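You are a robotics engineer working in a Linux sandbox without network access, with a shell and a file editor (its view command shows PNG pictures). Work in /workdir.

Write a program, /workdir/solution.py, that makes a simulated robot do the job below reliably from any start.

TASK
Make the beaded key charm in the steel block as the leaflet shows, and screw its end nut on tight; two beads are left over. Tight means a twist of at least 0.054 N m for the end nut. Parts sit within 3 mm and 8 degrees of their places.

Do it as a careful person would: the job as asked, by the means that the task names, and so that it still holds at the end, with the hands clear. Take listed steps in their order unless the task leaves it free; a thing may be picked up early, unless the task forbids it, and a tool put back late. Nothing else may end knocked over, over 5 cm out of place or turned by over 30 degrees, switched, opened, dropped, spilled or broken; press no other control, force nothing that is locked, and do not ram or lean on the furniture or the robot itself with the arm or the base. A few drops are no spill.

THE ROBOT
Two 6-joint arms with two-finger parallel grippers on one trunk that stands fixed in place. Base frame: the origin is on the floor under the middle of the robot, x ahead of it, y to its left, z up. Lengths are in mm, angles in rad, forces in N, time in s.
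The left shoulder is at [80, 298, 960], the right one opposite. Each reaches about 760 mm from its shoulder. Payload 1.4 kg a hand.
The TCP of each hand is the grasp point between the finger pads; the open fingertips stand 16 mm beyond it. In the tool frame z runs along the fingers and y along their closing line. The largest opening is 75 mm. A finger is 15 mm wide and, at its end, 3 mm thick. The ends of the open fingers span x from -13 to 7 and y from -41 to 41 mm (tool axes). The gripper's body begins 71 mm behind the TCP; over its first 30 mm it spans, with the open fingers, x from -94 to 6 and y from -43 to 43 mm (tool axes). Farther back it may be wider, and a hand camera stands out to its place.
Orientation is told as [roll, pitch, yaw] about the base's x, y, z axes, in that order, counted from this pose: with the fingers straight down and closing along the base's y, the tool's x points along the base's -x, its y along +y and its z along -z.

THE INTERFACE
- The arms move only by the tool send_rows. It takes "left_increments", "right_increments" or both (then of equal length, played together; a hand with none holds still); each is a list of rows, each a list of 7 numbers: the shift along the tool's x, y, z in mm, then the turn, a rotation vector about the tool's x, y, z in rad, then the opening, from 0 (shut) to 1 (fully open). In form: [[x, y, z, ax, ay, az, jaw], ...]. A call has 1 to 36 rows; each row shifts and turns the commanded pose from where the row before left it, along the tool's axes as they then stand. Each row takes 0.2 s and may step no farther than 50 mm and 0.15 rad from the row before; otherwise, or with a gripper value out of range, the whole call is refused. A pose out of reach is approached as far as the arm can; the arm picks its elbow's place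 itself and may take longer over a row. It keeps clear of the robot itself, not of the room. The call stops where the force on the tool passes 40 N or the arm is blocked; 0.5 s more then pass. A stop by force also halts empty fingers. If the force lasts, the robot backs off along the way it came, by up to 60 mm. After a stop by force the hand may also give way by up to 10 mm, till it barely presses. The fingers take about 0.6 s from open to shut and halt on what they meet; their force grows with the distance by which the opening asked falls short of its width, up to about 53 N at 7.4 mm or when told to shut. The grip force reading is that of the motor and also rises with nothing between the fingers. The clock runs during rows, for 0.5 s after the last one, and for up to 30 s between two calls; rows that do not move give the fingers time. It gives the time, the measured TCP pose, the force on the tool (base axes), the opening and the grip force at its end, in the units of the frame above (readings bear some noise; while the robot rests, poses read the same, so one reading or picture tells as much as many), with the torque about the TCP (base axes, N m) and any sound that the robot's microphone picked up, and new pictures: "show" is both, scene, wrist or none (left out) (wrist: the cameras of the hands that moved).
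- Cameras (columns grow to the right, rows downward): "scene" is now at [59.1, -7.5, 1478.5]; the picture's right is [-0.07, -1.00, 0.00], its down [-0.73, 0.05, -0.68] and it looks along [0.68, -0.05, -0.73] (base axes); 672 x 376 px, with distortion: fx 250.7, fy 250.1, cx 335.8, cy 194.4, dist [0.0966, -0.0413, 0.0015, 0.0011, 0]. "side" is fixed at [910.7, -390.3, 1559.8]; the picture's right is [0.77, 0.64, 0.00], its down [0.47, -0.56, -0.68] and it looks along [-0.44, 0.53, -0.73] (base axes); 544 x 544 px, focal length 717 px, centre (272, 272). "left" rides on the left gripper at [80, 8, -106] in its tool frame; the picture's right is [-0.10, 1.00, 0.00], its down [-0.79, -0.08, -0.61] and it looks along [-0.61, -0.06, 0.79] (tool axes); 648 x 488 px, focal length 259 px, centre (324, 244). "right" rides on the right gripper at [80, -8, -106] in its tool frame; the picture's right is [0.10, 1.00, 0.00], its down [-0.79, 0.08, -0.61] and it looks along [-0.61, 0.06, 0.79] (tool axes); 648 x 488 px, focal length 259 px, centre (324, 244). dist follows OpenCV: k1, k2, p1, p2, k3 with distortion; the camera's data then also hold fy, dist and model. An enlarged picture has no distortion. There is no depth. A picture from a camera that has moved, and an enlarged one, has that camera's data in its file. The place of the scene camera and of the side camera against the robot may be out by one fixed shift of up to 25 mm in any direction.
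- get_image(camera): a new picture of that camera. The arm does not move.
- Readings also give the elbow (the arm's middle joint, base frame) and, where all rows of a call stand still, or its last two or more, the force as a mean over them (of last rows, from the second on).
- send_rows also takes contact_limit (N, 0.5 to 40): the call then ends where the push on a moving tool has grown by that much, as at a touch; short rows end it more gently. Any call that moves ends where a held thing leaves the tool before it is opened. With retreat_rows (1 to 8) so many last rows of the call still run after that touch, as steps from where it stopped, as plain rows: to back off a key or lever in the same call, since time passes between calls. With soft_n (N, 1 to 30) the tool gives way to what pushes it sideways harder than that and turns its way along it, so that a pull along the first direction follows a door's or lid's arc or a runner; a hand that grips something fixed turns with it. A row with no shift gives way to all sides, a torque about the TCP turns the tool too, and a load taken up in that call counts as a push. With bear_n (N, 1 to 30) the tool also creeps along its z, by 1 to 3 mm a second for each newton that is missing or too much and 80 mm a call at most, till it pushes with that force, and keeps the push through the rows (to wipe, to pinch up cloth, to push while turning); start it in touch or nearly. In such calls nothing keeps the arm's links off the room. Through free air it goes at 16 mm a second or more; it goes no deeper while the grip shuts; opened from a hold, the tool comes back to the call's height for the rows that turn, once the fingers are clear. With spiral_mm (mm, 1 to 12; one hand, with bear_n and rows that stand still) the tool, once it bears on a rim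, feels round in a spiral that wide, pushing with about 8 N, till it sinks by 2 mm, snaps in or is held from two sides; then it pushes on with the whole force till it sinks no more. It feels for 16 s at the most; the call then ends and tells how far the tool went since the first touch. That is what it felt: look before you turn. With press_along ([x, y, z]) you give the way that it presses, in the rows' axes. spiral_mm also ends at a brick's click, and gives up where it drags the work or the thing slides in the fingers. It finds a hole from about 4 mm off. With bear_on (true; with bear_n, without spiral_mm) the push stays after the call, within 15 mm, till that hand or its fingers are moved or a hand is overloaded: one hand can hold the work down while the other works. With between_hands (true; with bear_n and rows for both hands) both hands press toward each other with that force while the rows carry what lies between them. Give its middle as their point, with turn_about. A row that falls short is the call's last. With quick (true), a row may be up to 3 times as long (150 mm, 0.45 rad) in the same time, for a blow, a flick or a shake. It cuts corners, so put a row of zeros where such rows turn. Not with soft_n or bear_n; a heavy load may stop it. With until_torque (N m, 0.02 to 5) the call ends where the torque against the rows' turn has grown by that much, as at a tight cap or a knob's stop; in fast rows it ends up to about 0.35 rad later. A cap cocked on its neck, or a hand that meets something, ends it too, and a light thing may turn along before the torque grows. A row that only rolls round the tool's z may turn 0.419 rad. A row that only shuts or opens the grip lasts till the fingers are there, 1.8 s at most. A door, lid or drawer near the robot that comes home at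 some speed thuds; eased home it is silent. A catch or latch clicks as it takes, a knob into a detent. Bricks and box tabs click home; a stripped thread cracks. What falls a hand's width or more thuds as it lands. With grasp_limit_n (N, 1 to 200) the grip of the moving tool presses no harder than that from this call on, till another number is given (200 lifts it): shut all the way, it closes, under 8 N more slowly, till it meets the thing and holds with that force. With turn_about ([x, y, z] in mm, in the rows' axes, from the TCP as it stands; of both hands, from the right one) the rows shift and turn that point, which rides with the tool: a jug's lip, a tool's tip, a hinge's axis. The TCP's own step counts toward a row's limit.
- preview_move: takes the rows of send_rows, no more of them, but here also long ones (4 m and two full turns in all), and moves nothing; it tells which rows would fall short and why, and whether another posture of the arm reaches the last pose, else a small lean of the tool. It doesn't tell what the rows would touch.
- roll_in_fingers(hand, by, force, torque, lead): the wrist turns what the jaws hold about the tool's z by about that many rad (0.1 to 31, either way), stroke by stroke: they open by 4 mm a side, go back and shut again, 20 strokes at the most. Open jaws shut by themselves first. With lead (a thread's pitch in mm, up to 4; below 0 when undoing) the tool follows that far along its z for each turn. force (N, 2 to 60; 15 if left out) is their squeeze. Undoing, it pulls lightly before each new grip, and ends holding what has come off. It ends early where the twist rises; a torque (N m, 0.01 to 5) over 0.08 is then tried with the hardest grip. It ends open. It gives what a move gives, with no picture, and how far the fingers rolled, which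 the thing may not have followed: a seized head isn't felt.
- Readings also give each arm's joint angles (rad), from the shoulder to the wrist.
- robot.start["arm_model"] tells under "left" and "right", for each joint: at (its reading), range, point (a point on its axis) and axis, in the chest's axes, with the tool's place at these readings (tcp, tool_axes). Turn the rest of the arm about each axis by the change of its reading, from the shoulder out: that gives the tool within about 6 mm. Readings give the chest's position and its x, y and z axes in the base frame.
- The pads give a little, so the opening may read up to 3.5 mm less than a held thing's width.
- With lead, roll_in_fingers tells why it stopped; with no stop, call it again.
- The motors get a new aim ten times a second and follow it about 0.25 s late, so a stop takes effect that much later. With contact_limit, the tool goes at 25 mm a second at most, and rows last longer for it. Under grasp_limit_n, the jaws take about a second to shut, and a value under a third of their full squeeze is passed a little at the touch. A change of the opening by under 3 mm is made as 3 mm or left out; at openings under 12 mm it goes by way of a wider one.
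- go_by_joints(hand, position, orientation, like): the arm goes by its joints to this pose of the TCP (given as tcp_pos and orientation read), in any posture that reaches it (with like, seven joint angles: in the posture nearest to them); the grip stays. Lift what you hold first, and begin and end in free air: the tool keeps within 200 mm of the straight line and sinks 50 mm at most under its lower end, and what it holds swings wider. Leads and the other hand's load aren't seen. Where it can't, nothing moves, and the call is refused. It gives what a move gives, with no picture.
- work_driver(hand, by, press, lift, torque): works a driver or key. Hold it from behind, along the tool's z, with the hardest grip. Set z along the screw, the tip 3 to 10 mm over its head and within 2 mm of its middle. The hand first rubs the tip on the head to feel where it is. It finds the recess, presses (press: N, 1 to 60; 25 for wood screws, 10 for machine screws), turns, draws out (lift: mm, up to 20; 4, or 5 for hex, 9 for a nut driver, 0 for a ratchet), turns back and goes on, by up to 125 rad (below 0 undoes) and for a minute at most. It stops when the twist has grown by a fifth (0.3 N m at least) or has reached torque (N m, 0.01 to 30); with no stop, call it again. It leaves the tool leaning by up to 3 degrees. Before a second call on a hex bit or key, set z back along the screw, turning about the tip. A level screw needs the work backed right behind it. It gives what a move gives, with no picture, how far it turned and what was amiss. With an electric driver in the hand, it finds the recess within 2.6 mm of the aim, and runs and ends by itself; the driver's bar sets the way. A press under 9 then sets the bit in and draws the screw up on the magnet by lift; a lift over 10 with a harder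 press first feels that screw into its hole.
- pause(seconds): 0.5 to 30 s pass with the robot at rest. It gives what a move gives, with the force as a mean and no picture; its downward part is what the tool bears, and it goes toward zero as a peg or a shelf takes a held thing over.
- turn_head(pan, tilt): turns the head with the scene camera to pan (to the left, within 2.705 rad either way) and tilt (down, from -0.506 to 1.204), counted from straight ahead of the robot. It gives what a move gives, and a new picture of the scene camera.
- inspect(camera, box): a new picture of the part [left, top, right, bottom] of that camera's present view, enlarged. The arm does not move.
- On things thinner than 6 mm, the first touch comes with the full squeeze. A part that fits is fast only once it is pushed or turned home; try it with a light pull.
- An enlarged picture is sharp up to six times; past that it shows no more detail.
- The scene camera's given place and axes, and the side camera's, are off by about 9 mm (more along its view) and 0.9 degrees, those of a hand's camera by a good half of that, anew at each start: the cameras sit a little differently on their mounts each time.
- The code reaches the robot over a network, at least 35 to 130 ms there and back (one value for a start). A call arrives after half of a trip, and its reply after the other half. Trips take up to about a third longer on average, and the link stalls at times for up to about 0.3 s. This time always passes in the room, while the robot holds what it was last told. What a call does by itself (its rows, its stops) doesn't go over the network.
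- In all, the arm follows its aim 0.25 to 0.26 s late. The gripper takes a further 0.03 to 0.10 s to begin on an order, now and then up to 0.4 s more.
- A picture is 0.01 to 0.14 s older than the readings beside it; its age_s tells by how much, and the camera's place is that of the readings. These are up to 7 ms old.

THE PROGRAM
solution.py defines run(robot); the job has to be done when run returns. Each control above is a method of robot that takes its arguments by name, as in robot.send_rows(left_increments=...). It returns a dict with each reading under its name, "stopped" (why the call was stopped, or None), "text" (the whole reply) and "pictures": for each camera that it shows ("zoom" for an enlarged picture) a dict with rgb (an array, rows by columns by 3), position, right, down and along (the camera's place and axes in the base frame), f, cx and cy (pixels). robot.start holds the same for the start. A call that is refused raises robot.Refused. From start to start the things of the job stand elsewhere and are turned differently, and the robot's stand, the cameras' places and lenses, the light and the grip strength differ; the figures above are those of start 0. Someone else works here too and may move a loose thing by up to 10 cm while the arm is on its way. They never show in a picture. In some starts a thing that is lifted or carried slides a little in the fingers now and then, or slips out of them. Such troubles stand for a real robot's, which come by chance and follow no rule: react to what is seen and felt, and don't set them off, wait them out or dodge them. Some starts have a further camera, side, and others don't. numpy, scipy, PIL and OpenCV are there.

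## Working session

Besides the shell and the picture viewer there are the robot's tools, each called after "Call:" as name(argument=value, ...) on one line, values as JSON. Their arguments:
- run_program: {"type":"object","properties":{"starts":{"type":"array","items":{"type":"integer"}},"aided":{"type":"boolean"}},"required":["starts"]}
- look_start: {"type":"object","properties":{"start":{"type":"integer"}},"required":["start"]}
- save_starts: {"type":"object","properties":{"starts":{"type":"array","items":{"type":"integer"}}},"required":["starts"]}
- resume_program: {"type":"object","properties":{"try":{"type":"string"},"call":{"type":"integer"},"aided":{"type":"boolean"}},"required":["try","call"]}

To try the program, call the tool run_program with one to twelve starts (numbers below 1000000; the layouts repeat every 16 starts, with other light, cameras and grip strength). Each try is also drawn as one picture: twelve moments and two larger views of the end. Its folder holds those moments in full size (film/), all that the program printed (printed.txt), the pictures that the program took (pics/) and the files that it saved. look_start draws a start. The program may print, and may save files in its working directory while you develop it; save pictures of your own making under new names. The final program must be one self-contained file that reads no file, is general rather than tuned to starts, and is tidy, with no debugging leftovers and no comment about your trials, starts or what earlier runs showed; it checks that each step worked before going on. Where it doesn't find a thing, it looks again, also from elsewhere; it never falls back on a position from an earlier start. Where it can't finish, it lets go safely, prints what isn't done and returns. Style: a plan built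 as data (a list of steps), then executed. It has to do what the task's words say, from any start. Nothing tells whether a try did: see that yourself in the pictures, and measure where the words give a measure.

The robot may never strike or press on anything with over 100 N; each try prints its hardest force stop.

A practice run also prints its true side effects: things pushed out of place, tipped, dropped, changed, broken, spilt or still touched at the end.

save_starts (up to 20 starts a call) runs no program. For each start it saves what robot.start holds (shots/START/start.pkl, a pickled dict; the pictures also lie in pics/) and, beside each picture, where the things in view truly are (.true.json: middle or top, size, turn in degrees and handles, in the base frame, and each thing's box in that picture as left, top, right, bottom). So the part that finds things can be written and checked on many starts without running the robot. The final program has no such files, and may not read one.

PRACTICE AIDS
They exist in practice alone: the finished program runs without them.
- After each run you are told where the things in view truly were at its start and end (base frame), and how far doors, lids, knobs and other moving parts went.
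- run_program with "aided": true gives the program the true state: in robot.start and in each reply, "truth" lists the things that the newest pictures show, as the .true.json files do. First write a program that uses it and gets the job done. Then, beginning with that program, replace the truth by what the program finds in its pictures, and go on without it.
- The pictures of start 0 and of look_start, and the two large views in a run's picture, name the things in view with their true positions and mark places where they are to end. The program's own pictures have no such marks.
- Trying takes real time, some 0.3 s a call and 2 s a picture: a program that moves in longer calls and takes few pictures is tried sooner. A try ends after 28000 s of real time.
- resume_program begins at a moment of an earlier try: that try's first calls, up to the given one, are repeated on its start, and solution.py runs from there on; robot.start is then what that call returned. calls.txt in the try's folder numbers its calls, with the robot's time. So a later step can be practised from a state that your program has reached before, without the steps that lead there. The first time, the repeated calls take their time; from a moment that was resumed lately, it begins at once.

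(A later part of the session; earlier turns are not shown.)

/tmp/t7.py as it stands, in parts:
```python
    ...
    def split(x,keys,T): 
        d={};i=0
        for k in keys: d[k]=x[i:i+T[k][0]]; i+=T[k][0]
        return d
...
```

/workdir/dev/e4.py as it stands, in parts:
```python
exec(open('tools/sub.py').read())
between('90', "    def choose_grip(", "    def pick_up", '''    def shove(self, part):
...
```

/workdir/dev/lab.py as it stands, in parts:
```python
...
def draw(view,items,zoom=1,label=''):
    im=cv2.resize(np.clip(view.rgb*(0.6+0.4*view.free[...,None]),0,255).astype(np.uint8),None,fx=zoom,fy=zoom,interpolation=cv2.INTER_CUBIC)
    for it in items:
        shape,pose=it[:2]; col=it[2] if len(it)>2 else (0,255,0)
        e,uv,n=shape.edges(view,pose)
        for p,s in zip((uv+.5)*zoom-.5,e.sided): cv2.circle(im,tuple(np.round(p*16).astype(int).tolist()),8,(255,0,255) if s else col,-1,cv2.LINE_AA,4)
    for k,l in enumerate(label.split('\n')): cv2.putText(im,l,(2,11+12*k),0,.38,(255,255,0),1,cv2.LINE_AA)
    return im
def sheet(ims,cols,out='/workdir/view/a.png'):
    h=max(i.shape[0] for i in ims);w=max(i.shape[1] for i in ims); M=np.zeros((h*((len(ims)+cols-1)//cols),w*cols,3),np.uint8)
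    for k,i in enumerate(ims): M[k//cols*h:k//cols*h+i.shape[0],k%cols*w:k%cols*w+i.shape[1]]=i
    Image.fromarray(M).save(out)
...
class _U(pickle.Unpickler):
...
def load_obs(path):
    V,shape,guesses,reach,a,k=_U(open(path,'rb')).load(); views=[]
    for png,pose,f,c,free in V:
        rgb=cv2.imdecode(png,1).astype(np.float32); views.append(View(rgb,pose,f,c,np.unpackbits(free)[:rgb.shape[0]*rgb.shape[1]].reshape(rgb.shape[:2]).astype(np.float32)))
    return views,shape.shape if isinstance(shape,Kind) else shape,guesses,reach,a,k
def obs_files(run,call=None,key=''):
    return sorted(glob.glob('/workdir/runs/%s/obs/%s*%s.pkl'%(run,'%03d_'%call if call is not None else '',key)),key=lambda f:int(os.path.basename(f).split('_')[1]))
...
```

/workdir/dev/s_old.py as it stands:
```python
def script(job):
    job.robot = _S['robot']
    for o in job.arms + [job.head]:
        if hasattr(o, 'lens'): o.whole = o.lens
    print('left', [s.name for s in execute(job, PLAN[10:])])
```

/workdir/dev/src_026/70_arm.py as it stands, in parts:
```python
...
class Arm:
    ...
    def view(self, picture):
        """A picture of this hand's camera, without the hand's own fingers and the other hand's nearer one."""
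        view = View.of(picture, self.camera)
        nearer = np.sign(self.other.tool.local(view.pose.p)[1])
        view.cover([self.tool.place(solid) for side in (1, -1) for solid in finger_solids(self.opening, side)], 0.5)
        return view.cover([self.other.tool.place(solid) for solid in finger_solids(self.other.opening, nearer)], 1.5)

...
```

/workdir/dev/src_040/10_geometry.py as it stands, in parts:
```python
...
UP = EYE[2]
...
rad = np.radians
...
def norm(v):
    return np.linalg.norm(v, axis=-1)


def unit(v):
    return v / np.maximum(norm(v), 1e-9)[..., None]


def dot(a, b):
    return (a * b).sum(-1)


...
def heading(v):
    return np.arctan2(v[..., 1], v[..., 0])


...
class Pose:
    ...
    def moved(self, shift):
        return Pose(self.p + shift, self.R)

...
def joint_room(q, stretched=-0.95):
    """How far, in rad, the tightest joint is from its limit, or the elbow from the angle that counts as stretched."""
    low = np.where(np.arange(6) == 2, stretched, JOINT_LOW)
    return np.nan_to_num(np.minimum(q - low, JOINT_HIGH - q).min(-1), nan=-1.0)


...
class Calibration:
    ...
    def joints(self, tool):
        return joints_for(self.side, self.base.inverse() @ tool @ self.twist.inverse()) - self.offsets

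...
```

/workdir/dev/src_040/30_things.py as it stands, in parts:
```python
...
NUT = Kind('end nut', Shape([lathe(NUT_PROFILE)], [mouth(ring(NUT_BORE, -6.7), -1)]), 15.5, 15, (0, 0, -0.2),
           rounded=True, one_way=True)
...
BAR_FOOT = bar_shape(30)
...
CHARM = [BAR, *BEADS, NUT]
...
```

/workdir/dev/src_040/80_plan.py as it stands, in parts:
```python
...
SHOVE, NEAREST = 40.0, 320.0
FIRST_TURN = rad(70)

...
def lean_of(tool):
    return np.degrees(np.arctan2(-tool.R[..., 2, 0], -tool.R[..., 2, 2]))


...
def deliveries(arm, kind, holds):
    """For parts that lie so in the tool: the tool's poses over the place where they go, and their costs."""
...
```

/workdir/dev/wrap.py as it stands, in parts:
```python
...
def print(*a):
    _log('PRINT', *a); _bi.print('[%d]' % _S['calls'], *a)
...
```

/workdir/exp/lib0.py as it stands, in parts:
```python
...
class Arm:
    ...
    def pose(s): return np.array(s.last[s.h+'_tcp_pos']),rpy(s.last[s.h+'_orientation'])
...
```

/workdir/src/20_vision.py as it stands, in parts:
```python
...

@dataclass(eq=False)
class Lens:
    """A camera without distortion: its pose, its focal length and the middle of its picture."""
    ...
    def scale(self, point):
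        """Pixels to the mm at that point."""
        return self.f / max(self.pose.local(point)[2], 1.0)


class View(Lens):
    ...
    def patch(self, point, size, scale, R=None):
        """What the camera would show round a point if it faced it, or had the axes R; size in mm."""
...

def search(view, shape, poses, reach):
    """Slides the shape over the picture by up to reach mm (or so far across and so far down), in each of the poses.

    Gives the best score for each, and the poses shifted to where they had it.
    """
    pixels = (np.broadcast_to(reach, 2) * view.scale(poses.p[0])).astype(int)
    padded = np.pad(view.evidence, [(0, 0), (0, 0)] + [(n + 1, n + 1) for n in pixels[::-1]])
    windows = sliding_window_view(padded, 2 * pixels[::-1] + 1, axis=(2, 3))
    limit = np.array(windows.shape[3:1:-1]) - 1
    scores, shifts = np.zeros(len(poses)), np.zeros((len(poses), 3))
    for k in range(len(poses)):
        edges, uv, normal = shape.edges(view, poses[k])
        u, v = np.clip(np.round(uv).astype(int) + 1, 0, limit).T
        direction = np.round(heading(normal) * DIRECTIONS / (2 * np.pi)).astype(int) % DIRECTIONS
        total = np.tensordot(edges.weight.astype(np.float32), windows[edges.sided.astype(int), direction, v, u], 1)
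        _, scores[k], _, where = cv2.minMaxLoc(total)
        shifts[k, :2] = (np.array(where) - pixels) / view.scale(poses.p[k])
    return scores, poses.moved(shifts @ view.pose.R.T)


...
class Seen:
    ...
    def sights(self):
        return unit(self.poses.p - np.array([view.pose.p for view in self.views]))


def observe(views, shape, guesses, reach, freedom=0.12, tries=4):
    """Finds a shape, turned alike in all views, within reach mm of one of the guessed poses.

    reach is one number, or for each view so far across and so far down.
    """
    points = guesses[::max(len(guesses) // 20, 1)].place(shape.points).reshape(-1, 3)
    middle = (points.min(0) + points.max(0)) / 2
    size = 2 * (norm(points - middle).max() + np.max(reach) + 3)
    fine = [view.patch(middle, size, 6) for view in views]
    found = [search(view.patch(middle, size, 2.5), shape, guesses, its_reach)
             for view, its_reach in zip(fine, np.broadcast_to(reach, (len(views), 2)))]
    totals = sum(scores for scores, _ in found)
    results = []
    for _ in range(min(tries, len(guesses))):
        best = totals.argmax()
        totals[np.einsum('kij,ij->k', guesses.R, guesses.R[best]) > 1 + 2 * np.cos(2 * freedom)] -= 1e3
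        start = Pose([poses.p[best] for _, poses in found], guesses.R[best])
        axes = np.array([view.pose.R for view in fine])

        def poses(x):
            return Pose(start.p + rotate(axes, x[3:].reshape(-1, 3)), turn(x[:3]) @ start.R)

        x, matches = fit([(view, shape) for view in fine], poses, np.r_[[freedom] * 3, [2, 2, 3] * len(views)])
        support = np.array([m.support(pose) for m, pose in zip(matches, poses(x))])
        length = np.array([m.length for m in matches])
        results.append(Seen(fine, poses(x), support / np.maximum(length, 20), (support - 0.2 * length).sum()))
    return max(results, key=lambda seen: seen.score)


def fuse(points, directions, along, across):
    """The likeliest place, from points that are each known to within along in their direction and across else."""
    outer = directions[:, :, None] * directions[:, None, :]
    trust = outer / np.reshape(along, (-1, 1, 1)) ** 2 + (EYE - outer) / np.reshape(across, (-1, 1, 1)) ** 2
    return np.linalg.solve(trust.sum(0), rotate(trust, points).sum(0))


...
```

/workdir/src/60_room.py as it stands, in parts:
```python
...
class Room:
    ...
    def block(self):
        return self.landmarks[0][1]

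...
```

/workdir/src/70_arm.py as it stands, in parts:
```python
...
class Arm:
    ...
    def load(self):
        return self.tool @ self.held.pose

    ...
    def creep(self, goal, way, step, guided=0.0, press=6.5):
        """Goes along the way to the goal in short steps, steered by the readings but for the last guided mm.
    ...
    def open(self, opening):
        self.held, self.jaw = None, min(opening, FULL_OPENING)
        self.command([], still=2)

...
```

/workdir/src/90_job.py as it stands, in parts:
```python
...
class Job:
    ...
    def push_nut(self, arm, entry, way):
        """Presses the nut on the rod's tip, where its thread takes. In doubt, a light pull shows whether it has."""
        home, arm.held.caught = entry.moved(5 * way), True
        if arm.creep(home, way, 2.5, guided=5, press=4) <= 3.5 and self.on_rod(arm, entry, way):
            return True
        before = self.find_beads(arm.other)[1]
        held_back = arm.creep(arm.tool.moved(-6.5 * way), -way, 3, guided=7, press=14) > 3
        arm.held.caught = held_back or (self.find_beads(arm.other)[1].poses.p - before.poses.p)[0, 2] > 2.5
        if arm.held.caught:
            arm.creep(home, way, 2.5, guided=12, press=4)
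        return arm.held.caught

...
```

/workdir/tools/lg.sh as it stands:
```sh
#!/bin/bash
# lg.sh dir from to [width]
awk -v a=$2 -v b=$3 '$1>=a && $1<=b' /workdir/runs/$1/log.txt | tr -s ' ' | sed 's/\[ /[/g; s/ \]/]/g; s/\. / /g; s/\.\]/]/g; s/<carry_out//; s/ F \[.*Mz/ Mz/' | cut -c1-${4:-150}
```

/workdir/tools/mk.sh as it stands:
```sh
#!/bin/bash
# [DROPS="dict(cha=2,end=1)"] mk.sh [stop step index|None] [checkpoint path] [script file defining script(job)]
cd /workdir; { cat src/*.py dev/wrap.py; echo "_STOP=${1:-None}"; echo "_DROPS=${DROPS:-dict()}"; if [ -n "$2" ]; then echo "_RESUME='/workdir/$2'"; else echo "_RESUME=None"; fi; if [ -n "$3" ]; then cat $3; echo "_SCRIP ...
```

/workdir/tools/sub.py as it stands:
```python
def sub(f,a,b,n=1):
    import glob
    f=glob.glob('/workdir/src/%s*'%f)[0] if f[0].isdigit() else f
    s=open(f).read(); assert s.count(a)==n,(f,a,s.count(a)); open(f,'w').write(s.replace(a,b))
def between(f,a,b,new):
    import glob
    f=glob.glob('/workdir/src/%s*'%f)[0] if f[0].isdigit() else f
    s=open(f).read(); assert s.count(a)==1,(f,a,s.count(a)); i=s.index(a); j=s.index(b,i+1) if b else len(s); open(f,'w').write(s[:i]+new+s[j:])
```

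```bash
cd /workdir && grep -n "def load_job" -A8 dev/lab.py | cut -c1-200; cat > /tmp/nutyaw.py <<'E'
exec(open('dev/lab.py').read())
fs=[]
for d in sorted(glob.glob('runs/038_*')+glob.glob('runs/041_*')):
    L=open(d+'/log.txt').read().split('\n'); i=next(k for k,l in enumerate(L) if 'STEP start the end nut' in l)
    c=next(int(l.split()[0]) for l in L[i:] if 'CHECKPOINT holding' in l); fs.append(d+'/cp_%d.pkl'%c)
for f in fs:
    k,_,job=_U(open(f,'rb')).load(); arm=job.holder; out=[]
    for FIRST_TURN in rad([70,45]):
        tools,costs=deliveries(arm,NUT,arm.held.pose[None]); over=tools[0,costs[0].argmin()]
        q=arm.calibration.joints(over); q2=arm.calibration.joints(over.moved(-17*UP))
        out.append('yaw %4.0f lean %.0f room %.2f %.2f cost %.1f'%(np.degrees(heading(over.z-over.R[:,0])),lean_of(over),joint_room(q),joint_room(q2),costs.min()))
    print(f[5:17],arm.side,job.room.block.p[:2].round(),*out,sep='  ')
E
python /tmp/nutyaw.py
```

```text
61:def load_job(path): return _U(open(path,'rb')).load()[2]
038_start204  right  [507.  68.]  yaw   72 lean 45 room 0.35 0.41 cost 0.0  yaw   62 lean 45 room 0.48 0.53 cost 0.0
038_start205  right  [457. 118.]  yaw   77 lean 38 room 0.29 0.36 cost 0.1  yaw   67 lean 38 room 0.39 0.45 cost 0.0
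038_start206  right  [558.  22.]  yaw   67 lean 45 room 0.14 0.22 cost 0.9  yaw   57 lean 45 room 0.32 0.38 cost 0.0
038_start207  right  [467. -29.]  yaw   65 lean 52 room 0.97 0.94 cost 0.0  yaw   65 lean 52 room 0.97 0.94 cost 0.0
038_start208  right  [498.  68.]  yaw   68 lean 45 room 0.60 0.64 cost 0.0  yaw   68 lean 45 room 0.60 0.64 cost 0.0
038_start209  right  [555. -36.]  yaw   63 lean 53 room 0.87 0.90 cost 0.0  yaw   63 lean 53 room 0.87 0.90 cost 0.0
038_start210  right  [563.  23.]  yaw   68 lean 53 room 0.57 0.61 cost 0.0  yaw   68 lean 53 room 0.57 0.61 cost 0.0
038_start211  right  [468. -28.]  yaw   61 lean 53 room 0.99 0.96 cost 0.0  yaw   61 lean 53 room 0.99 0.96 cost 0.0
038_start212  right  [466.  21.]  yaw   64 lean 53 room 1.08 1.05 cost 0.0  yaw   64 lean 53 room 1.08 1.05 cost 0.0
038_start213  left  [513.  73.]  yaw  -37 lean 52 room 0.93 0.90 cost 0.7  yaw  -57 lean 52 room 1.02 1.02 cost 0.0
038_start214  right  [523.  13.]  yaw   66 lean 52 room 0.90 0.93 cost 0.0  yaw   66 lean 52 room 0.90 0.93 cost 0.0
038_start215  right  [514. -27.]  yaw   64 lean 30 room 0.41 0.47 cost 0.0  yaw   64 lean 30 room 0.41 0.47 cost 0.0
041_start313  right  [505.  14.]  yaw   67 lean 45 room 0.77 0.81 cost 0.0  yaw   67 lean 45 room 0.77 0.81 cost 0.0
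041_start317  right  [461. 117.]  yaw   73 lean 45 room 0.58 0.63 cost 0.0  yaw   63 lean 45 room 0.66 0.70 cost 0.0
041_start318  right  [556.  22.]  yaw   69 lean 45 room 0.15 0.22 cost 0.8  yaw   59 lean 45 room 0.33 0.38 cost 0.0
041_start320  right  [498.  74.]  yaw   71 lean 38 room 0.32 0.39 cost 0.0  yaw   61 lean 38 room 0.42 0.47 cost 0.0
```

```bash
cd /workdir && python - <<'E'
exec(open('tools/sub.py').read())
sub('80','FIRST_TURN = rad(70)','FIRST_TURN = rad(45)')
sub('90','''        home, arm.held.caught = entry.moved(5 * way), True
''','''        home, arm.held.caught = entry.moved(5 * way), True
        arm.creep(entry.moved(2.3 * way), way, 2.5, guided=2.3)
''')
E
tools/mk.sh None runs/041_start318/cp_340.pkl dev/s_old.py
```

```text
(no output)
```

Call:
resume_program(try="041_start318", call=340, aided=true)

```text
start 318: the program ran to its end; ended at 819 s after 165 calls; force stops 0; side effects: none; picture: runs/046_start318/film.png
truly, at the start (base frame, mm): charm bar middle [593.0, -121.0, 810.0], turned -95.0 degrees; brass spacer bead middle [559.0, 206.0, 751.0], turned -89.0 degrees; round birch bead middle [469.0, 183.0, 755.0], turned 18.0 degrees; teal faceted bead middle [505.0, -60.0, 750.0], turned 162.0 degrees; white disc bead middle [515.0, 155.0, 751.0], turned 68.0 degrees; round red bead middle [569.0, 313.0, 748.0], turned -110.0 degrees; walnut barrel bead middle [492.0, 257.0, 756.0], turned -89.0 degrees; brass spacer bead middle [521.0, -207.0, 751.0], turned -95.0 degrees; end nut middle [559.0, -233.0, 753.0], turned 160.0 degrees; bead board middle [523.0, 205.0, 743.0], turned -89.0 degrees; round blue bead middle [560.0, 154.0, 754.0], turned -89.0 degrees; slotted steel block middle [562.0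, 18.0, 754.0], turned -90.0 degrees
truly, at the end (base frame, mm): charm bar middle [562.0, 18.0, 817.0], turned -92.0 degrees; brass spacer bead middle [562.0, 18.0, 776.0], turned -76.0 degrees; round birch bead middle [562.0, 18.0, 790.0], turned -66.0 degrees; teal faceted bead middle [562.0, 17.0, 807.0], turned -110.0 degrees; white disc bead middle [562.0, 17.0, 821.0], turned 85.0 degrees; round red bead middle [562.0, 17.0, 835.0], turned 157.0 degrees; walnut barrel bead middle [562.0, 18.0, 852.0], turned 172.0 degrees; brass spacer bead middle [562.0, 18.0, 867.0], turned 155.0 degrees; end nut middle [562.0, 18.0, 881.0], turned 139.0 degrees; bead board middle [523.0, 205.0, 743.0], turned -89.0 degrees
[505] left []
```

```bash
cd /workdir && tools/lg.sh 046_start318 340 385 170 | grep -v -E 'fitted|MEM|find_target|heights' | cut -c1-150 | head -50; grep -E "STOPPED|nut \[" runs/046_start318/log.txt
```

```text
 340 0 STEP start the end nut cpu 0
 340 0 CHECKPOINT start the end nut
 340 0 CHECKPOINT holding
 341 458 r travel<bring<insert 11 at [552.6 17.7 916.2] yl 59 45 lag [0.3 -0.9 -0.5] [0.1 0.1 0] o 15.1 13 Mz 0.08
 342 459 l travel<bring<insert 1 at [547.5 130.9 934.7] yl -90 60 lag [0.5 0.2 -0.1] [-0.1 -0 0.1] o 31.0 0 Mz -0.02
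 344 459 obs find_held q [53 36] shift [0.1 -0.8 0.7] [-0.1 -1.6 -1.1] z [-1.8 -3 99.9]
 344 459 hold [2.6 -0.5 10.9] [-70.9 0 -70.5] target [1.1 1.5 115.2] load [-1.1 -1.2 23.5] yaw -110.0 apart 141
 345 460 r settle<line_up 1 at [552.1 17.7 909.8] yl 59 44 lag [2 1.6 -0.4] [0 0.1 -0.1] o 15.1 12 Mz 0.05
 346 461 r settle<line_up 1 at [553.6 17.8 909] yl 59 44 lag [0.4 1.4 0.4] [0 -0.3 -0.1] o 15.1 13 Mz 0.01
 348 461 obs find_held q [61 35] shift [0.7 0.5 -0.1] [0.1 -2.3 -1.3] z [-2.1 -0.6 100]
 348 461 hold [2.3 -0.4 11.2] [-70.7 0.2 -70.7] target [1.2 2.2 114.6] load [-0.3 -1.5 16.7] yaw -109.9 apart 142
 349 463 r creep<push_nut 1 at [553.9 19.2 905.3] yl 58 44 lag [0.2 0.5 1.5] [0.2 -0.1 0.2] o 15.1 12 Mz 0.01
 350 464 r creep<push_nut 1 at [554.7 18.5 906.3] yl 59 44 lag [-0.6 1.1 -1.9] [-0.4 -0.2 -0.1] o 15.1 13 Mz -0.05
 351 464 r creep<push_nut 1 at [555.3 18.5 903.7] yl 58 44 lag [-1.3 1.1 -1.8] [0.1 0.3 0.2] o 15.1 12 Mz -0.08
 352 465 r creep<push_nut 1 at [553 20.5 898.2] yl 58 44 lag [1 -1 1.1] [0.2 -0 0.1] o 15.1 12 Mz 0.01
 353 466 r creep<push_nut 1 at [554.8 19.1 898.2] yl 59 44 lag [-0.8 0.4 -1.3] [-0 0.1 0.1] o 15.1 12 Mz -0.01
 354 467 r creep<push_nut 1 at [555.7 20.7 897.6] yl 58 44 lag [-1.7 -1.3 -3.2] [-0.2 0.3 0.1] o 15.1 12 Mz -0.05
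 355 468 r creep<push_nut 1 at [555.6 23.2 897.7] yl 59 45 lag [-1.6 -3.7 -5.9] [-0.7 1 -0.2] o 15.1 12 Mz -0.02
 357 468 obs find_held q [57 25] shift [0.5 0.2 -0] [3.7 -0.7 4.3] z [-2.2 2.6 99.9]
 357 468 hold [1.7 -0.3 11.9] [-70.7 0.3 -70.7] target [0.7 3.3 113.1] load [2.7 3.6 7] yaw -109.7 apart 145
 357 468 on_rod False
 358 468 obs find_beads q [47] shift [2.9 0.7 0.4] z [-1 2.1 100]
 359 469 r creep<push_nut 1 at [557.3 24.8 897.5] yl 59 46 lag [-1.8 -1.7 -2.7] [-0.5 0.5 0] o 15.1 12 Mz 0.06
 360 470 r creep<push_nut 1 at [555.9 23.1 897.5] yl 59 45 lag [-0.3 0.1 0.2] [-0.1 -0.1 0.1] o 15.1 12 Mz -0.02
 361 471 r creep<push_nut 1 at [554.3 23.6 898.9] yl 59 44 lag [1.3 -0.4 1.9] [0.3 -0.1 -0.1] o 15.1 12 Mz 0.10
 362 472 r creep<push_nut 1 at [553.9 22.1 898.6] yl 59 44 lag [1.7 1.1 5.2] [0.4 -0.5 -0.1] o 15.1 12 Mz 0.02
 363 473 r creep<push_nut 1 at [553 22.9 902] yl 59 44 lag [2.6 0.4 4.8] [0.6 -0.8 -0.1] o 15.1 12 Mz 0.10
 364 474 r creep<push_nut 1 at [554.1 23.1 905.3] yl 59 44 lag [1.6 0.3 3.7] [0.4 -0.5 0] o 15.1 11 Mz 0.03
 365 474 obs find_beads q [46] shift [1.2 -1.1 6.6] z [-0.9 0.9 100]
 366 475 r creep<push_nut 1 at [553.5 19.9 904.1] yl 59 44 lag [0.6 -0.2 2.5] [0.1 -0.2 -0] o 15.1 12 Mz -0.01
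 367 476 r creep<push_nut 1 at [553 20.8 904.1] yl 59 44 lag [1.1 -1.2 -0] [0.1 -0.2 -0.1] o 15.1 11 Mz -0.01
 368 477 r creep<push_nut 1 at [553.3 20.3 904] yl 59 44 lag [0.8 -0.7 -2.4] [0.1 -0.1 -0] o 15.1 11 Mz -0.02
 369 477 r creep<push_nut 1 at [553.5 20.1 898.5] yl 59 44 lag [0.6 -0.5 0.6] [0.1 -0.2 -0] o 15.1 12 Mz -0.01
 370 478 r creep<push_nut 1 at [553.3 20.3 898] yl 59 44 lag [0.8 -0.8 -1.4] [0.1 -0.2 -0.1] o 15.1 12 Mz 0.00
 371 479 r creep<push_nut 1 at [553.7 20.9 897.9] yl 59 44 lag [0.3 -1.4 -3.8] [-0 0.1 -0.1] o 15.1 11 Mz -0.01
 372 480 r creep<push_nut 1 at [557.8 22.7 897.8] yl 59 45 lag [-3.9 -3.3 -6.2] [-0.8 1.5 -0] o 15.1 11 Mz -0.03
 373 484 l park<start_nut 17 at [234.4 439.9 1000.9] yl -0 -0 lag [0.6 0.1 -0.9] [0.2 -0.1 0.1] o 31.0 0 Mz 0.00
 374 486 r turn_nut<start_nut 7 at [553.4 28 897.4] yl 13 45 lag [-3.6 -0.2 -5.8] [0.2 1.1 0.4] o 14.8 8 Mz 0.11
 375 488 r open<release<start_nut 0 at [552.5 27.8 895.5] yl 13 45 lag [-2.7 -0 -3.9] [0.2 0.9 0.5] o 30.6 0 Mz 0.02
 376 489 r shift<release 1 at [520 24.4 935] yl 14 44 lag [-0.5 -4 -0.8] [-0.1 0.2 -0.2] o 30.6 0 Mz 0.04
 377 489 obs in_place q [71] shift [-1.3 0.5 2.8] z [-0.2 0.2 100]
 377 489 colour end nut [3 -3.9 -49.8] misfit 1.1
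 377 489 STEP screw the end nut tight cpu 1
 377 489 CHECKPOINT screw the end nut tight
 378 494 r park<tighten 19 at [235.4 -437.5 999.6] yl 0 0 lag [-0.4 -2.5 0.4] [-0.1 0.3 -0.2] o 30.6 0 Mz -0.03
 379 500 l travel<tighten 19 at [521.4 2.8 919.3] yl 30 50 lag [1.3 0.1 -0.9] [0.1 -0.3 0.1] o 31.0 0 Mz -0.08
 380 500 obs find_beads q [67] shift [-1.4 -0.8 0.9] z [-2.6 2.2 99.9]
 380 500 obs find_nut q [69] shift [0.1 -0.4 2.7] z [-1.5 1.4 100]
 380 500 nut [-1.4 -1.1 1.4] to sink 4.8
 381 501 l settle<tighten 1 at [548.9 17.4 895.6] yl 30 50 lag [-1.1 -0.4 -1.5] [0.2 0.3 -0.1] o 31.0 0 Mz 0.01
 377   489   colour end nut [  3.   -3.9 -49.8] misfit 1.1
 380   500   nut [-1.4 -1.1  1.4] to sink 4.8
 494   801 STOPPED stopped in row 9 (left hand): the torque grew by the amount asked; the commanded pose is now the measured one
 500   810 STOPPED stopped in row 3 (left hand): the torque grew by the amount asked; the commanded pose is now the measured one
 504   813   nut [-1.4 -1.6 -1.2] to sink 0.5
```

```bash
cd /workdir && cat > dev/held3.py <<'E'
exec(open('dev/lab.py').read())
k0,n0=map(int,sys.argv[1:3]); out=[]
fs=[f for r in ('038_*','041_*','045_*','046_*','040_*') for d in sorted(glob.glob('runs/'+r)) for f in obs_files(d[5:],key='find_held')]
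for f in fs[k0::n0]:
    views,shape,guesses,reach,a,k=load_obs(f)
    if shape is BAR_FOOT: continue
    kind=next(kk for kk in CHARM if kk.shape is shape)
    seen=observe(views,shape,guesses,reach,*a,**k)
    s=seen.sights[1]; right=unit(np.cross(s,UP)); up=np.cross(right,s)
    centre=fuse(seen.poses.p,seen.sights,[3,6],[0.2,2]); g=guesses.p[len(guesses)//2]
    d=seen.poses.p[1]-g; e=seen.poses.p[1]-centre
    out.append((f,kind.name,dot(d,right),dot(d,up),dot(e,right),dot(e,up),*seen.quality,reach[1][0]))
pickle.dump(out,open('/tmp/held_%d.pkl'%k0,'wb'))
E
export OMP_NUM_THREADS=1 OPENBLAS_NUM_THREADS=1; time (python dev/held3.py 0 2 & python dev/held3.py 1 2; wait); python - <<'E'
import pickle,numpy as np
R=sorted(pickle.load(open('/tmp/held_0.pkl','rb'))+pickle.load(open('/tmp/held_1.pkl','rb')))
A=np.array([r[2:] for r in R]); print(len(R))
np.set_printoptions(precision=1,suppress=True)
for name,m in (('q>.35',A[:,5]>.35),('q.25-.35',(A[:,5]<=.35)&(A[:,5]>.25)),('q<.25',A[:,5]<=.25)):
    print(name,m.sum(),'right',np.percentile(A[m,0],[0,1,5,50,95,99,100]),'up',np.percentile(A[m,1],[0,1,5,50,95,99,100]))
for r in R:
    if np.hypot(r[2],r[3])>5: print(r[0][5:].replace('obs/','').replace('_find_held.pkl',''),r[1][:8],*['%.1f'%x for x in r[2:4]],'q %.2f'%r[7],r[8])
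E
```

```text
490
q>.35 459 right [-3.4 -3.1 -2.   0.3  2.3  3.2  3.9] up [-4.1 -3.3 -2.5 -0.5  1.7  3.4  5.1]
q.25-.35 14 right [-1.8 -1.7 -1.4  1.   4.2  6.7  7.4] up [-10.4  -9.1  -4.2   0.5   3.5   3.9   4. ]
q<.25 17 right [-8.4 -7.7 -4.9 -0.1  2.2  2.3  2.3] up [-10.   -9.2  -5.9  -0.8   5.3   5.4   5.5]
dir/runs/038_start215/347_108 end nut -2.9 -4.9 q 0.20 6
dir/runs/040_start320/275_76 white di -8.4 -10.0 q 0.21 12.0
dir/runs/041_start320/291_162 round re -1.4 5.1 q 0.39 12.0
dir/runs/041_start320/385_219 walnut b 7.4 2.5 q 0.29 12.0
dir/runs/041_start320/436_247 brass sp 2.6 -10.4 q 0.25 12.0
dir/runs/045_start318/398_29 end nut -2.4 5.3 q 0.25 6.5
dir/runs/045_start318/414_35 end nut -4.0 5.5 q 0.23 6
dir/runs/046_start318/357_7 end nut -3.7 4.3 q 0.25 6
real	0m23.574s
user	0m44.133s
sys	0m0.677s
```

```bash
cd /workdir && cat > dev/held4.py <<'E'
exec(open('dev/lab.py').read())
src=open('src/20_vision.py').read()
a=src[src.index('def search('):src.index('@dataclass\nclass Match')]
a=a.replace("    for k in range(len(poses)):","    dv, du = np.ogrid[-pixels[1]:pixels[1] + 1, -pixels[0]:pixels[0] + 1]\n    pen = (PULL * (du ** 2 + dv ** 2) / view.scale(poses.p[0]) ** 2).astype(np.float32)\n    for k in range(len(poses)):").replace("minMaxLoc(total)","minMaxLoc(total - pen)")
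exec(a)
b=src[src.index('def observe('):src.index('def fuse')]
b=b.replace("(support - 0.2 * length).sum()","(support - 0.2 * length - PULL * norm(start.p - guesses.p[best]) ** 2).sum()")
exec(b)
R=sorted(pickle.load(open('/tmp/held_0.pkl','rb'))+pickle.load(open('/tmp/held_1.pkl','rb')))
ims=[]
for r in [r for r in R if r[7]<.3 or np.hypot(r[2],r[3])>5]:
    views,shape,guesses,reach,a,k=load_obs(r[0]); line=[]
    for PULL in (0,0.1,0.2,0.4):
        seen=observe(views,shape,guesses,reach,*a,**k)
        s=seen.sights[1]; right=unit(np.cross(s,UP)); up=np.cross(right,s); d=seen.poses.p[1]-guesses.p[len(guesses)//2]
        line.append('%5.1f %5.1f q%.2f'%(dot(d,right),dot(d,up),seen.quality[1]))
        if PULL==0.2: v=seen.views[1].patch(seen.poses.p[1],40,5); ims.append(draw(v,[(shape,seen.poses[1])],1,r[0].split('start')[1][:11]))
    print(r[0].split('runs/')[1].replace('obs/','').replace('_find_held.pkl','').replace('start',''),r[1][:6],*line,sep=' | ')
sheet(ims,8)
E
python dev/held4.py
```

```text
038_204/380_124 | end nu |   0.9  -0.8 q0.26 |   0.5   0.0 q0.47 |   0.5   0.0 q0.47 |   0.5   0.0 q0.47
038_205/342_108 | end nu |  -0.1  -1.2 q0.19 |  -0.1  -1.2 q0.19 |  -0.1  -1.2 q0.19 |  -0.1  -1.2 q0.19
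038_215/347_108 | end nu |  -2.9  -4.9 q0.20 |   1.4  -1.8 q0.38 |   1.4  -1.8 q0.38 |   0.7  -0.5 q0.20
040_320/275_76 | white  |  -8.4 -10.0 q0.21 |  -0.3   2.0 q0.51 |  -0.3   2.0 q0.51 |  -0.3   2.0 q0.51
041_317/354_178 | end nu |   0.7  -0.5 q0.21 |   0.7  -0.5 q0.21 |   0.7  -0.5 q0.21 |   0.7  -0.5 q0.21
041_317/372_187 | end nu |  -0.7   1.1 q0.22 |  -0.7   1.1 q0.22 |  -0.7   1.1 q0.22 |  -0.7   1.1 q0.22
041_318/349_143 | end nu |   0.4  -1.8 q0.20 |   0.2   0.1 q0.30 |   0.2   0.1 q0.30 |   0.2   0.1 q0.30
041_318/352_146 | end nu |   1.8  -1.5 q0.23 |   1.8  -1.5 q0.23 |   1.8  -1.5 q0.23 |   1.8  -1.5 q0.23
041_318/365_151 | end nu |   2.3  -3.0 q0.18 |   2.3  -0.9 q0.37 |   2.3  -0.9 q0.37 |  -0.7   0.9 q0.19
041_318/369_154 | end nu |  -0.3   3.3 q0.23 |  -0.3   3.3 q0.23 |  -0.4  -0.1 q0.15 |  -0.4  -0.1 q0.15
041_318/375_160 | end nu |  -1.2   3.0 q0.22 |  -1.2   3.0 q0.22 |  -1.2   2.5 q0.23 |  -1.2   0.5 q0.21
041_318/408_174 | end nu |  -1.3   2.9 q0.26 |  -1.3   2.8 q0.26 |  -1.3   2.8 q0.26 |  -1.3  -0.7 q0.19
041_320/291_162 | round  |  -1.4   5.1 q0.39 |  -1.4   5.1 q0.39 |  -1.4   5.1 q0.39 |  -1.3   4.9 q0.33
041_320/345_204 | round  |  -0.4   3.2 q0.30 |  -0.4   3.0 q0.38 |  -0.6   2.3 q0.20 |  -0.6   2.3 q0.20
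041_320/385_219 | walnut |   7.4   2.5 q0.29 |   2.9   2.4 q0.49 |   2.9   2.4 q0.49 |   1.6   2.4 q0.33
041_320/436_247 | brass  |   2.6 -10.4 q0.25 |  -1.4   3.1 q0.42 |  -1.4   3.1 q0.42 |  -1.4   3.1 q0.42
041_320/466_270 | brass  |   2.2   1.4 q0.23 |   2.2   1.4 q0.23 |   2.1   1.4 q0.23 |   2.1   1.4 q0.23
045_318/344_1 | end nu |   0.2  -0.9 q0.30 |   0.2  -0.9 q0.30 |   0.2  -0.9 q0.30 |   0.2  -0.9 q0.30
045_318/385_20 | end nu |   0.1  -0.8 q0.19 |   0.1  -0.8 q0.19 |   0.1  -0.8 q0.19 |   0.1  -0.8 q0.19
045_318/387_23 | end nu |   0.3  -1.0 q0.21 |   0.3  -1.0 q0.21 |   0.3  -1.0 q0.21 |   0.3  -1.0 q0.21
045_318/398_29 | end nu |  -2.4   5.3 q0.25 |   1.3   0.8 q0.33 |   1.3   0.8 q0.33 |   1.3   0.8 q0.33
045_318/401_32 | end nu |   1.0  -1.9 q0.23 |   1.0  -1.9 q0.23 |   1.0  -1.9 q0.23 |   1.0  -1.9 q0.23
045_318/414_35 | end nu |  -4.0   5.5 q0.23 |  -0.5  -2.3 q0.20 |  -0.5  -2.3 q0.20 |  -0.5  -2.3 q0.20
046_318/357_7 | end nu |  -3.7   4.3 q0.25 |  -0.6  -2.1 q0.20 |  -0.2  -1.0 q0.28 |  -0.7  -0.6 q0.34
```

View /workdir/view/a.png

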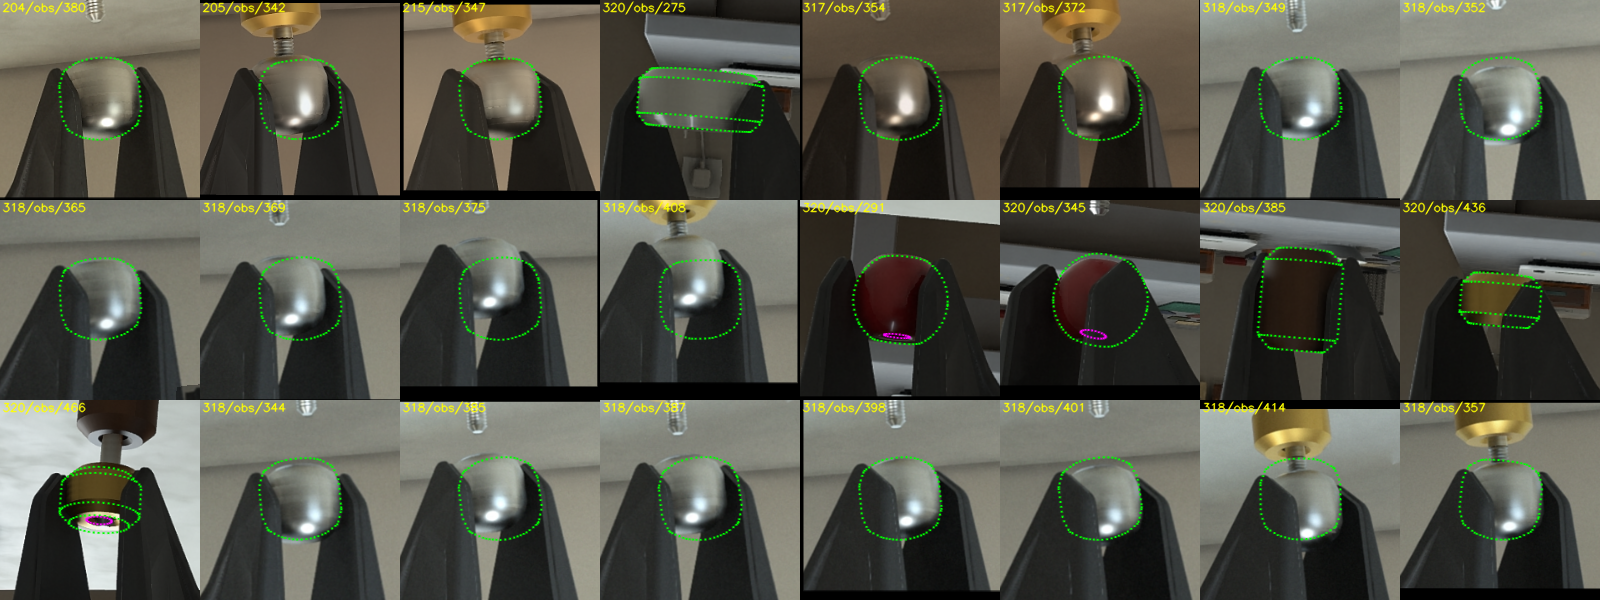

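```bash
cd /workdir && ls && ls src dev | head -80 && cat dev/held4.py | head -120
```

```text
dev
exp
pics
runs
shots
solution.py
src
start0
tools
view
dev:
bar3.py
bar4.py
bar5.py
bench
bench.py
blocked.py
close005.pkl
collect1.py
cover.py
e1.py
e2.py
e3.py
e4.py
find_new.py
find_old.py
find_src.py
fing.py
fing2.py
held2.py
held3.py
held4.py
lab.py
mkbench.py
mv.py
nut_spot.py
nuthole.py
nuthole2.py
nutlook.py
plan_test.py
play.py
play2.py
play3.py
s_nut.py
s_old.py
s_unscrew.py
slide.py
src_026
src_027
src_031
src_032
src_038
src_039
src_040
stat1.py
stat2.py
stat3.py
stat4.py
survey_test.py
t52.py
t82.py
t_close.py
tip2.py
tips.py
truth.pkl
wall.py
wrap.py

src:
10_geometry.py
20_vision.py
30_things.py
40_survey.py
50_calibration.py
60_room.py
70_arm.py
80_plan.py
90_job.py
95_run.py
exec(open('dev/lab.py').read())
src=open('src/20_vision.py').read()
a=src[src.index('def search('):src.index('@dataclass\nclass Match')]
a=a.replace("    for k in range(len(poses)):","    dv, du = np.ogrid[-pixels[1]:pixels[1] + 1, -pixels[0]:pixels[0] + 1]\n    pen = (PULL * (du ** 2 + dv ** 2) / view.scale(poses.p[0]) ** 2).astype(np.float32)\n    for k in range(len(poses)):").replace("minMaxLoc(total)","minMaxLoc(total - pen)")
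exec(a)
b=src[src.index('def observe('):src.index('def fuse')]
b=b.replace("(support - 0.2 * length).sum()","(support - 0.2 * length - PULL * norm(start.p - guesses.p[best]) ** 2).sum()")
exec(b)
R=sorted(pickle.load(open('/tmp/held_0.pkl','rb'))+pickle.load(open('/tmp/held_1.pkl','rb')))
ims=[]
for r in [r for r in R if r[7]<.3 or np.hypot(r[2],r[3])>5]:
    views,shape,guesses,reach,a,k=load_obs(r[0]); line=[]
    for PULL in (0,0.1,0.2,0.4):
        seen=observe(views,shape,guesses,reach,*a,**k)
        s=seen.sights[1]; right=unit(np.cross(s,UP)); up=np.cross(right,s); d=seen.poses.p[1]-guesses.p[len(guesses)//2]
        line.append('%5.1f %5.1f q%.2f'%(dot(d,right),dot(d,up),seen.quality[1]))
        if PULL==0.2: v=seen.views[1].patch(seen.poses.p[1],40,5); ims.append(draw(v,[(shape,seen.poses[1])],1,r[0].split('start')[1][:11]))
    print(r[0].split('runs/')[1].replace('obs/','').replace('_find_held.pkl','').replace('start',''),r[1][:6],*line,sep=' | ')
sheet(ims,8)
```

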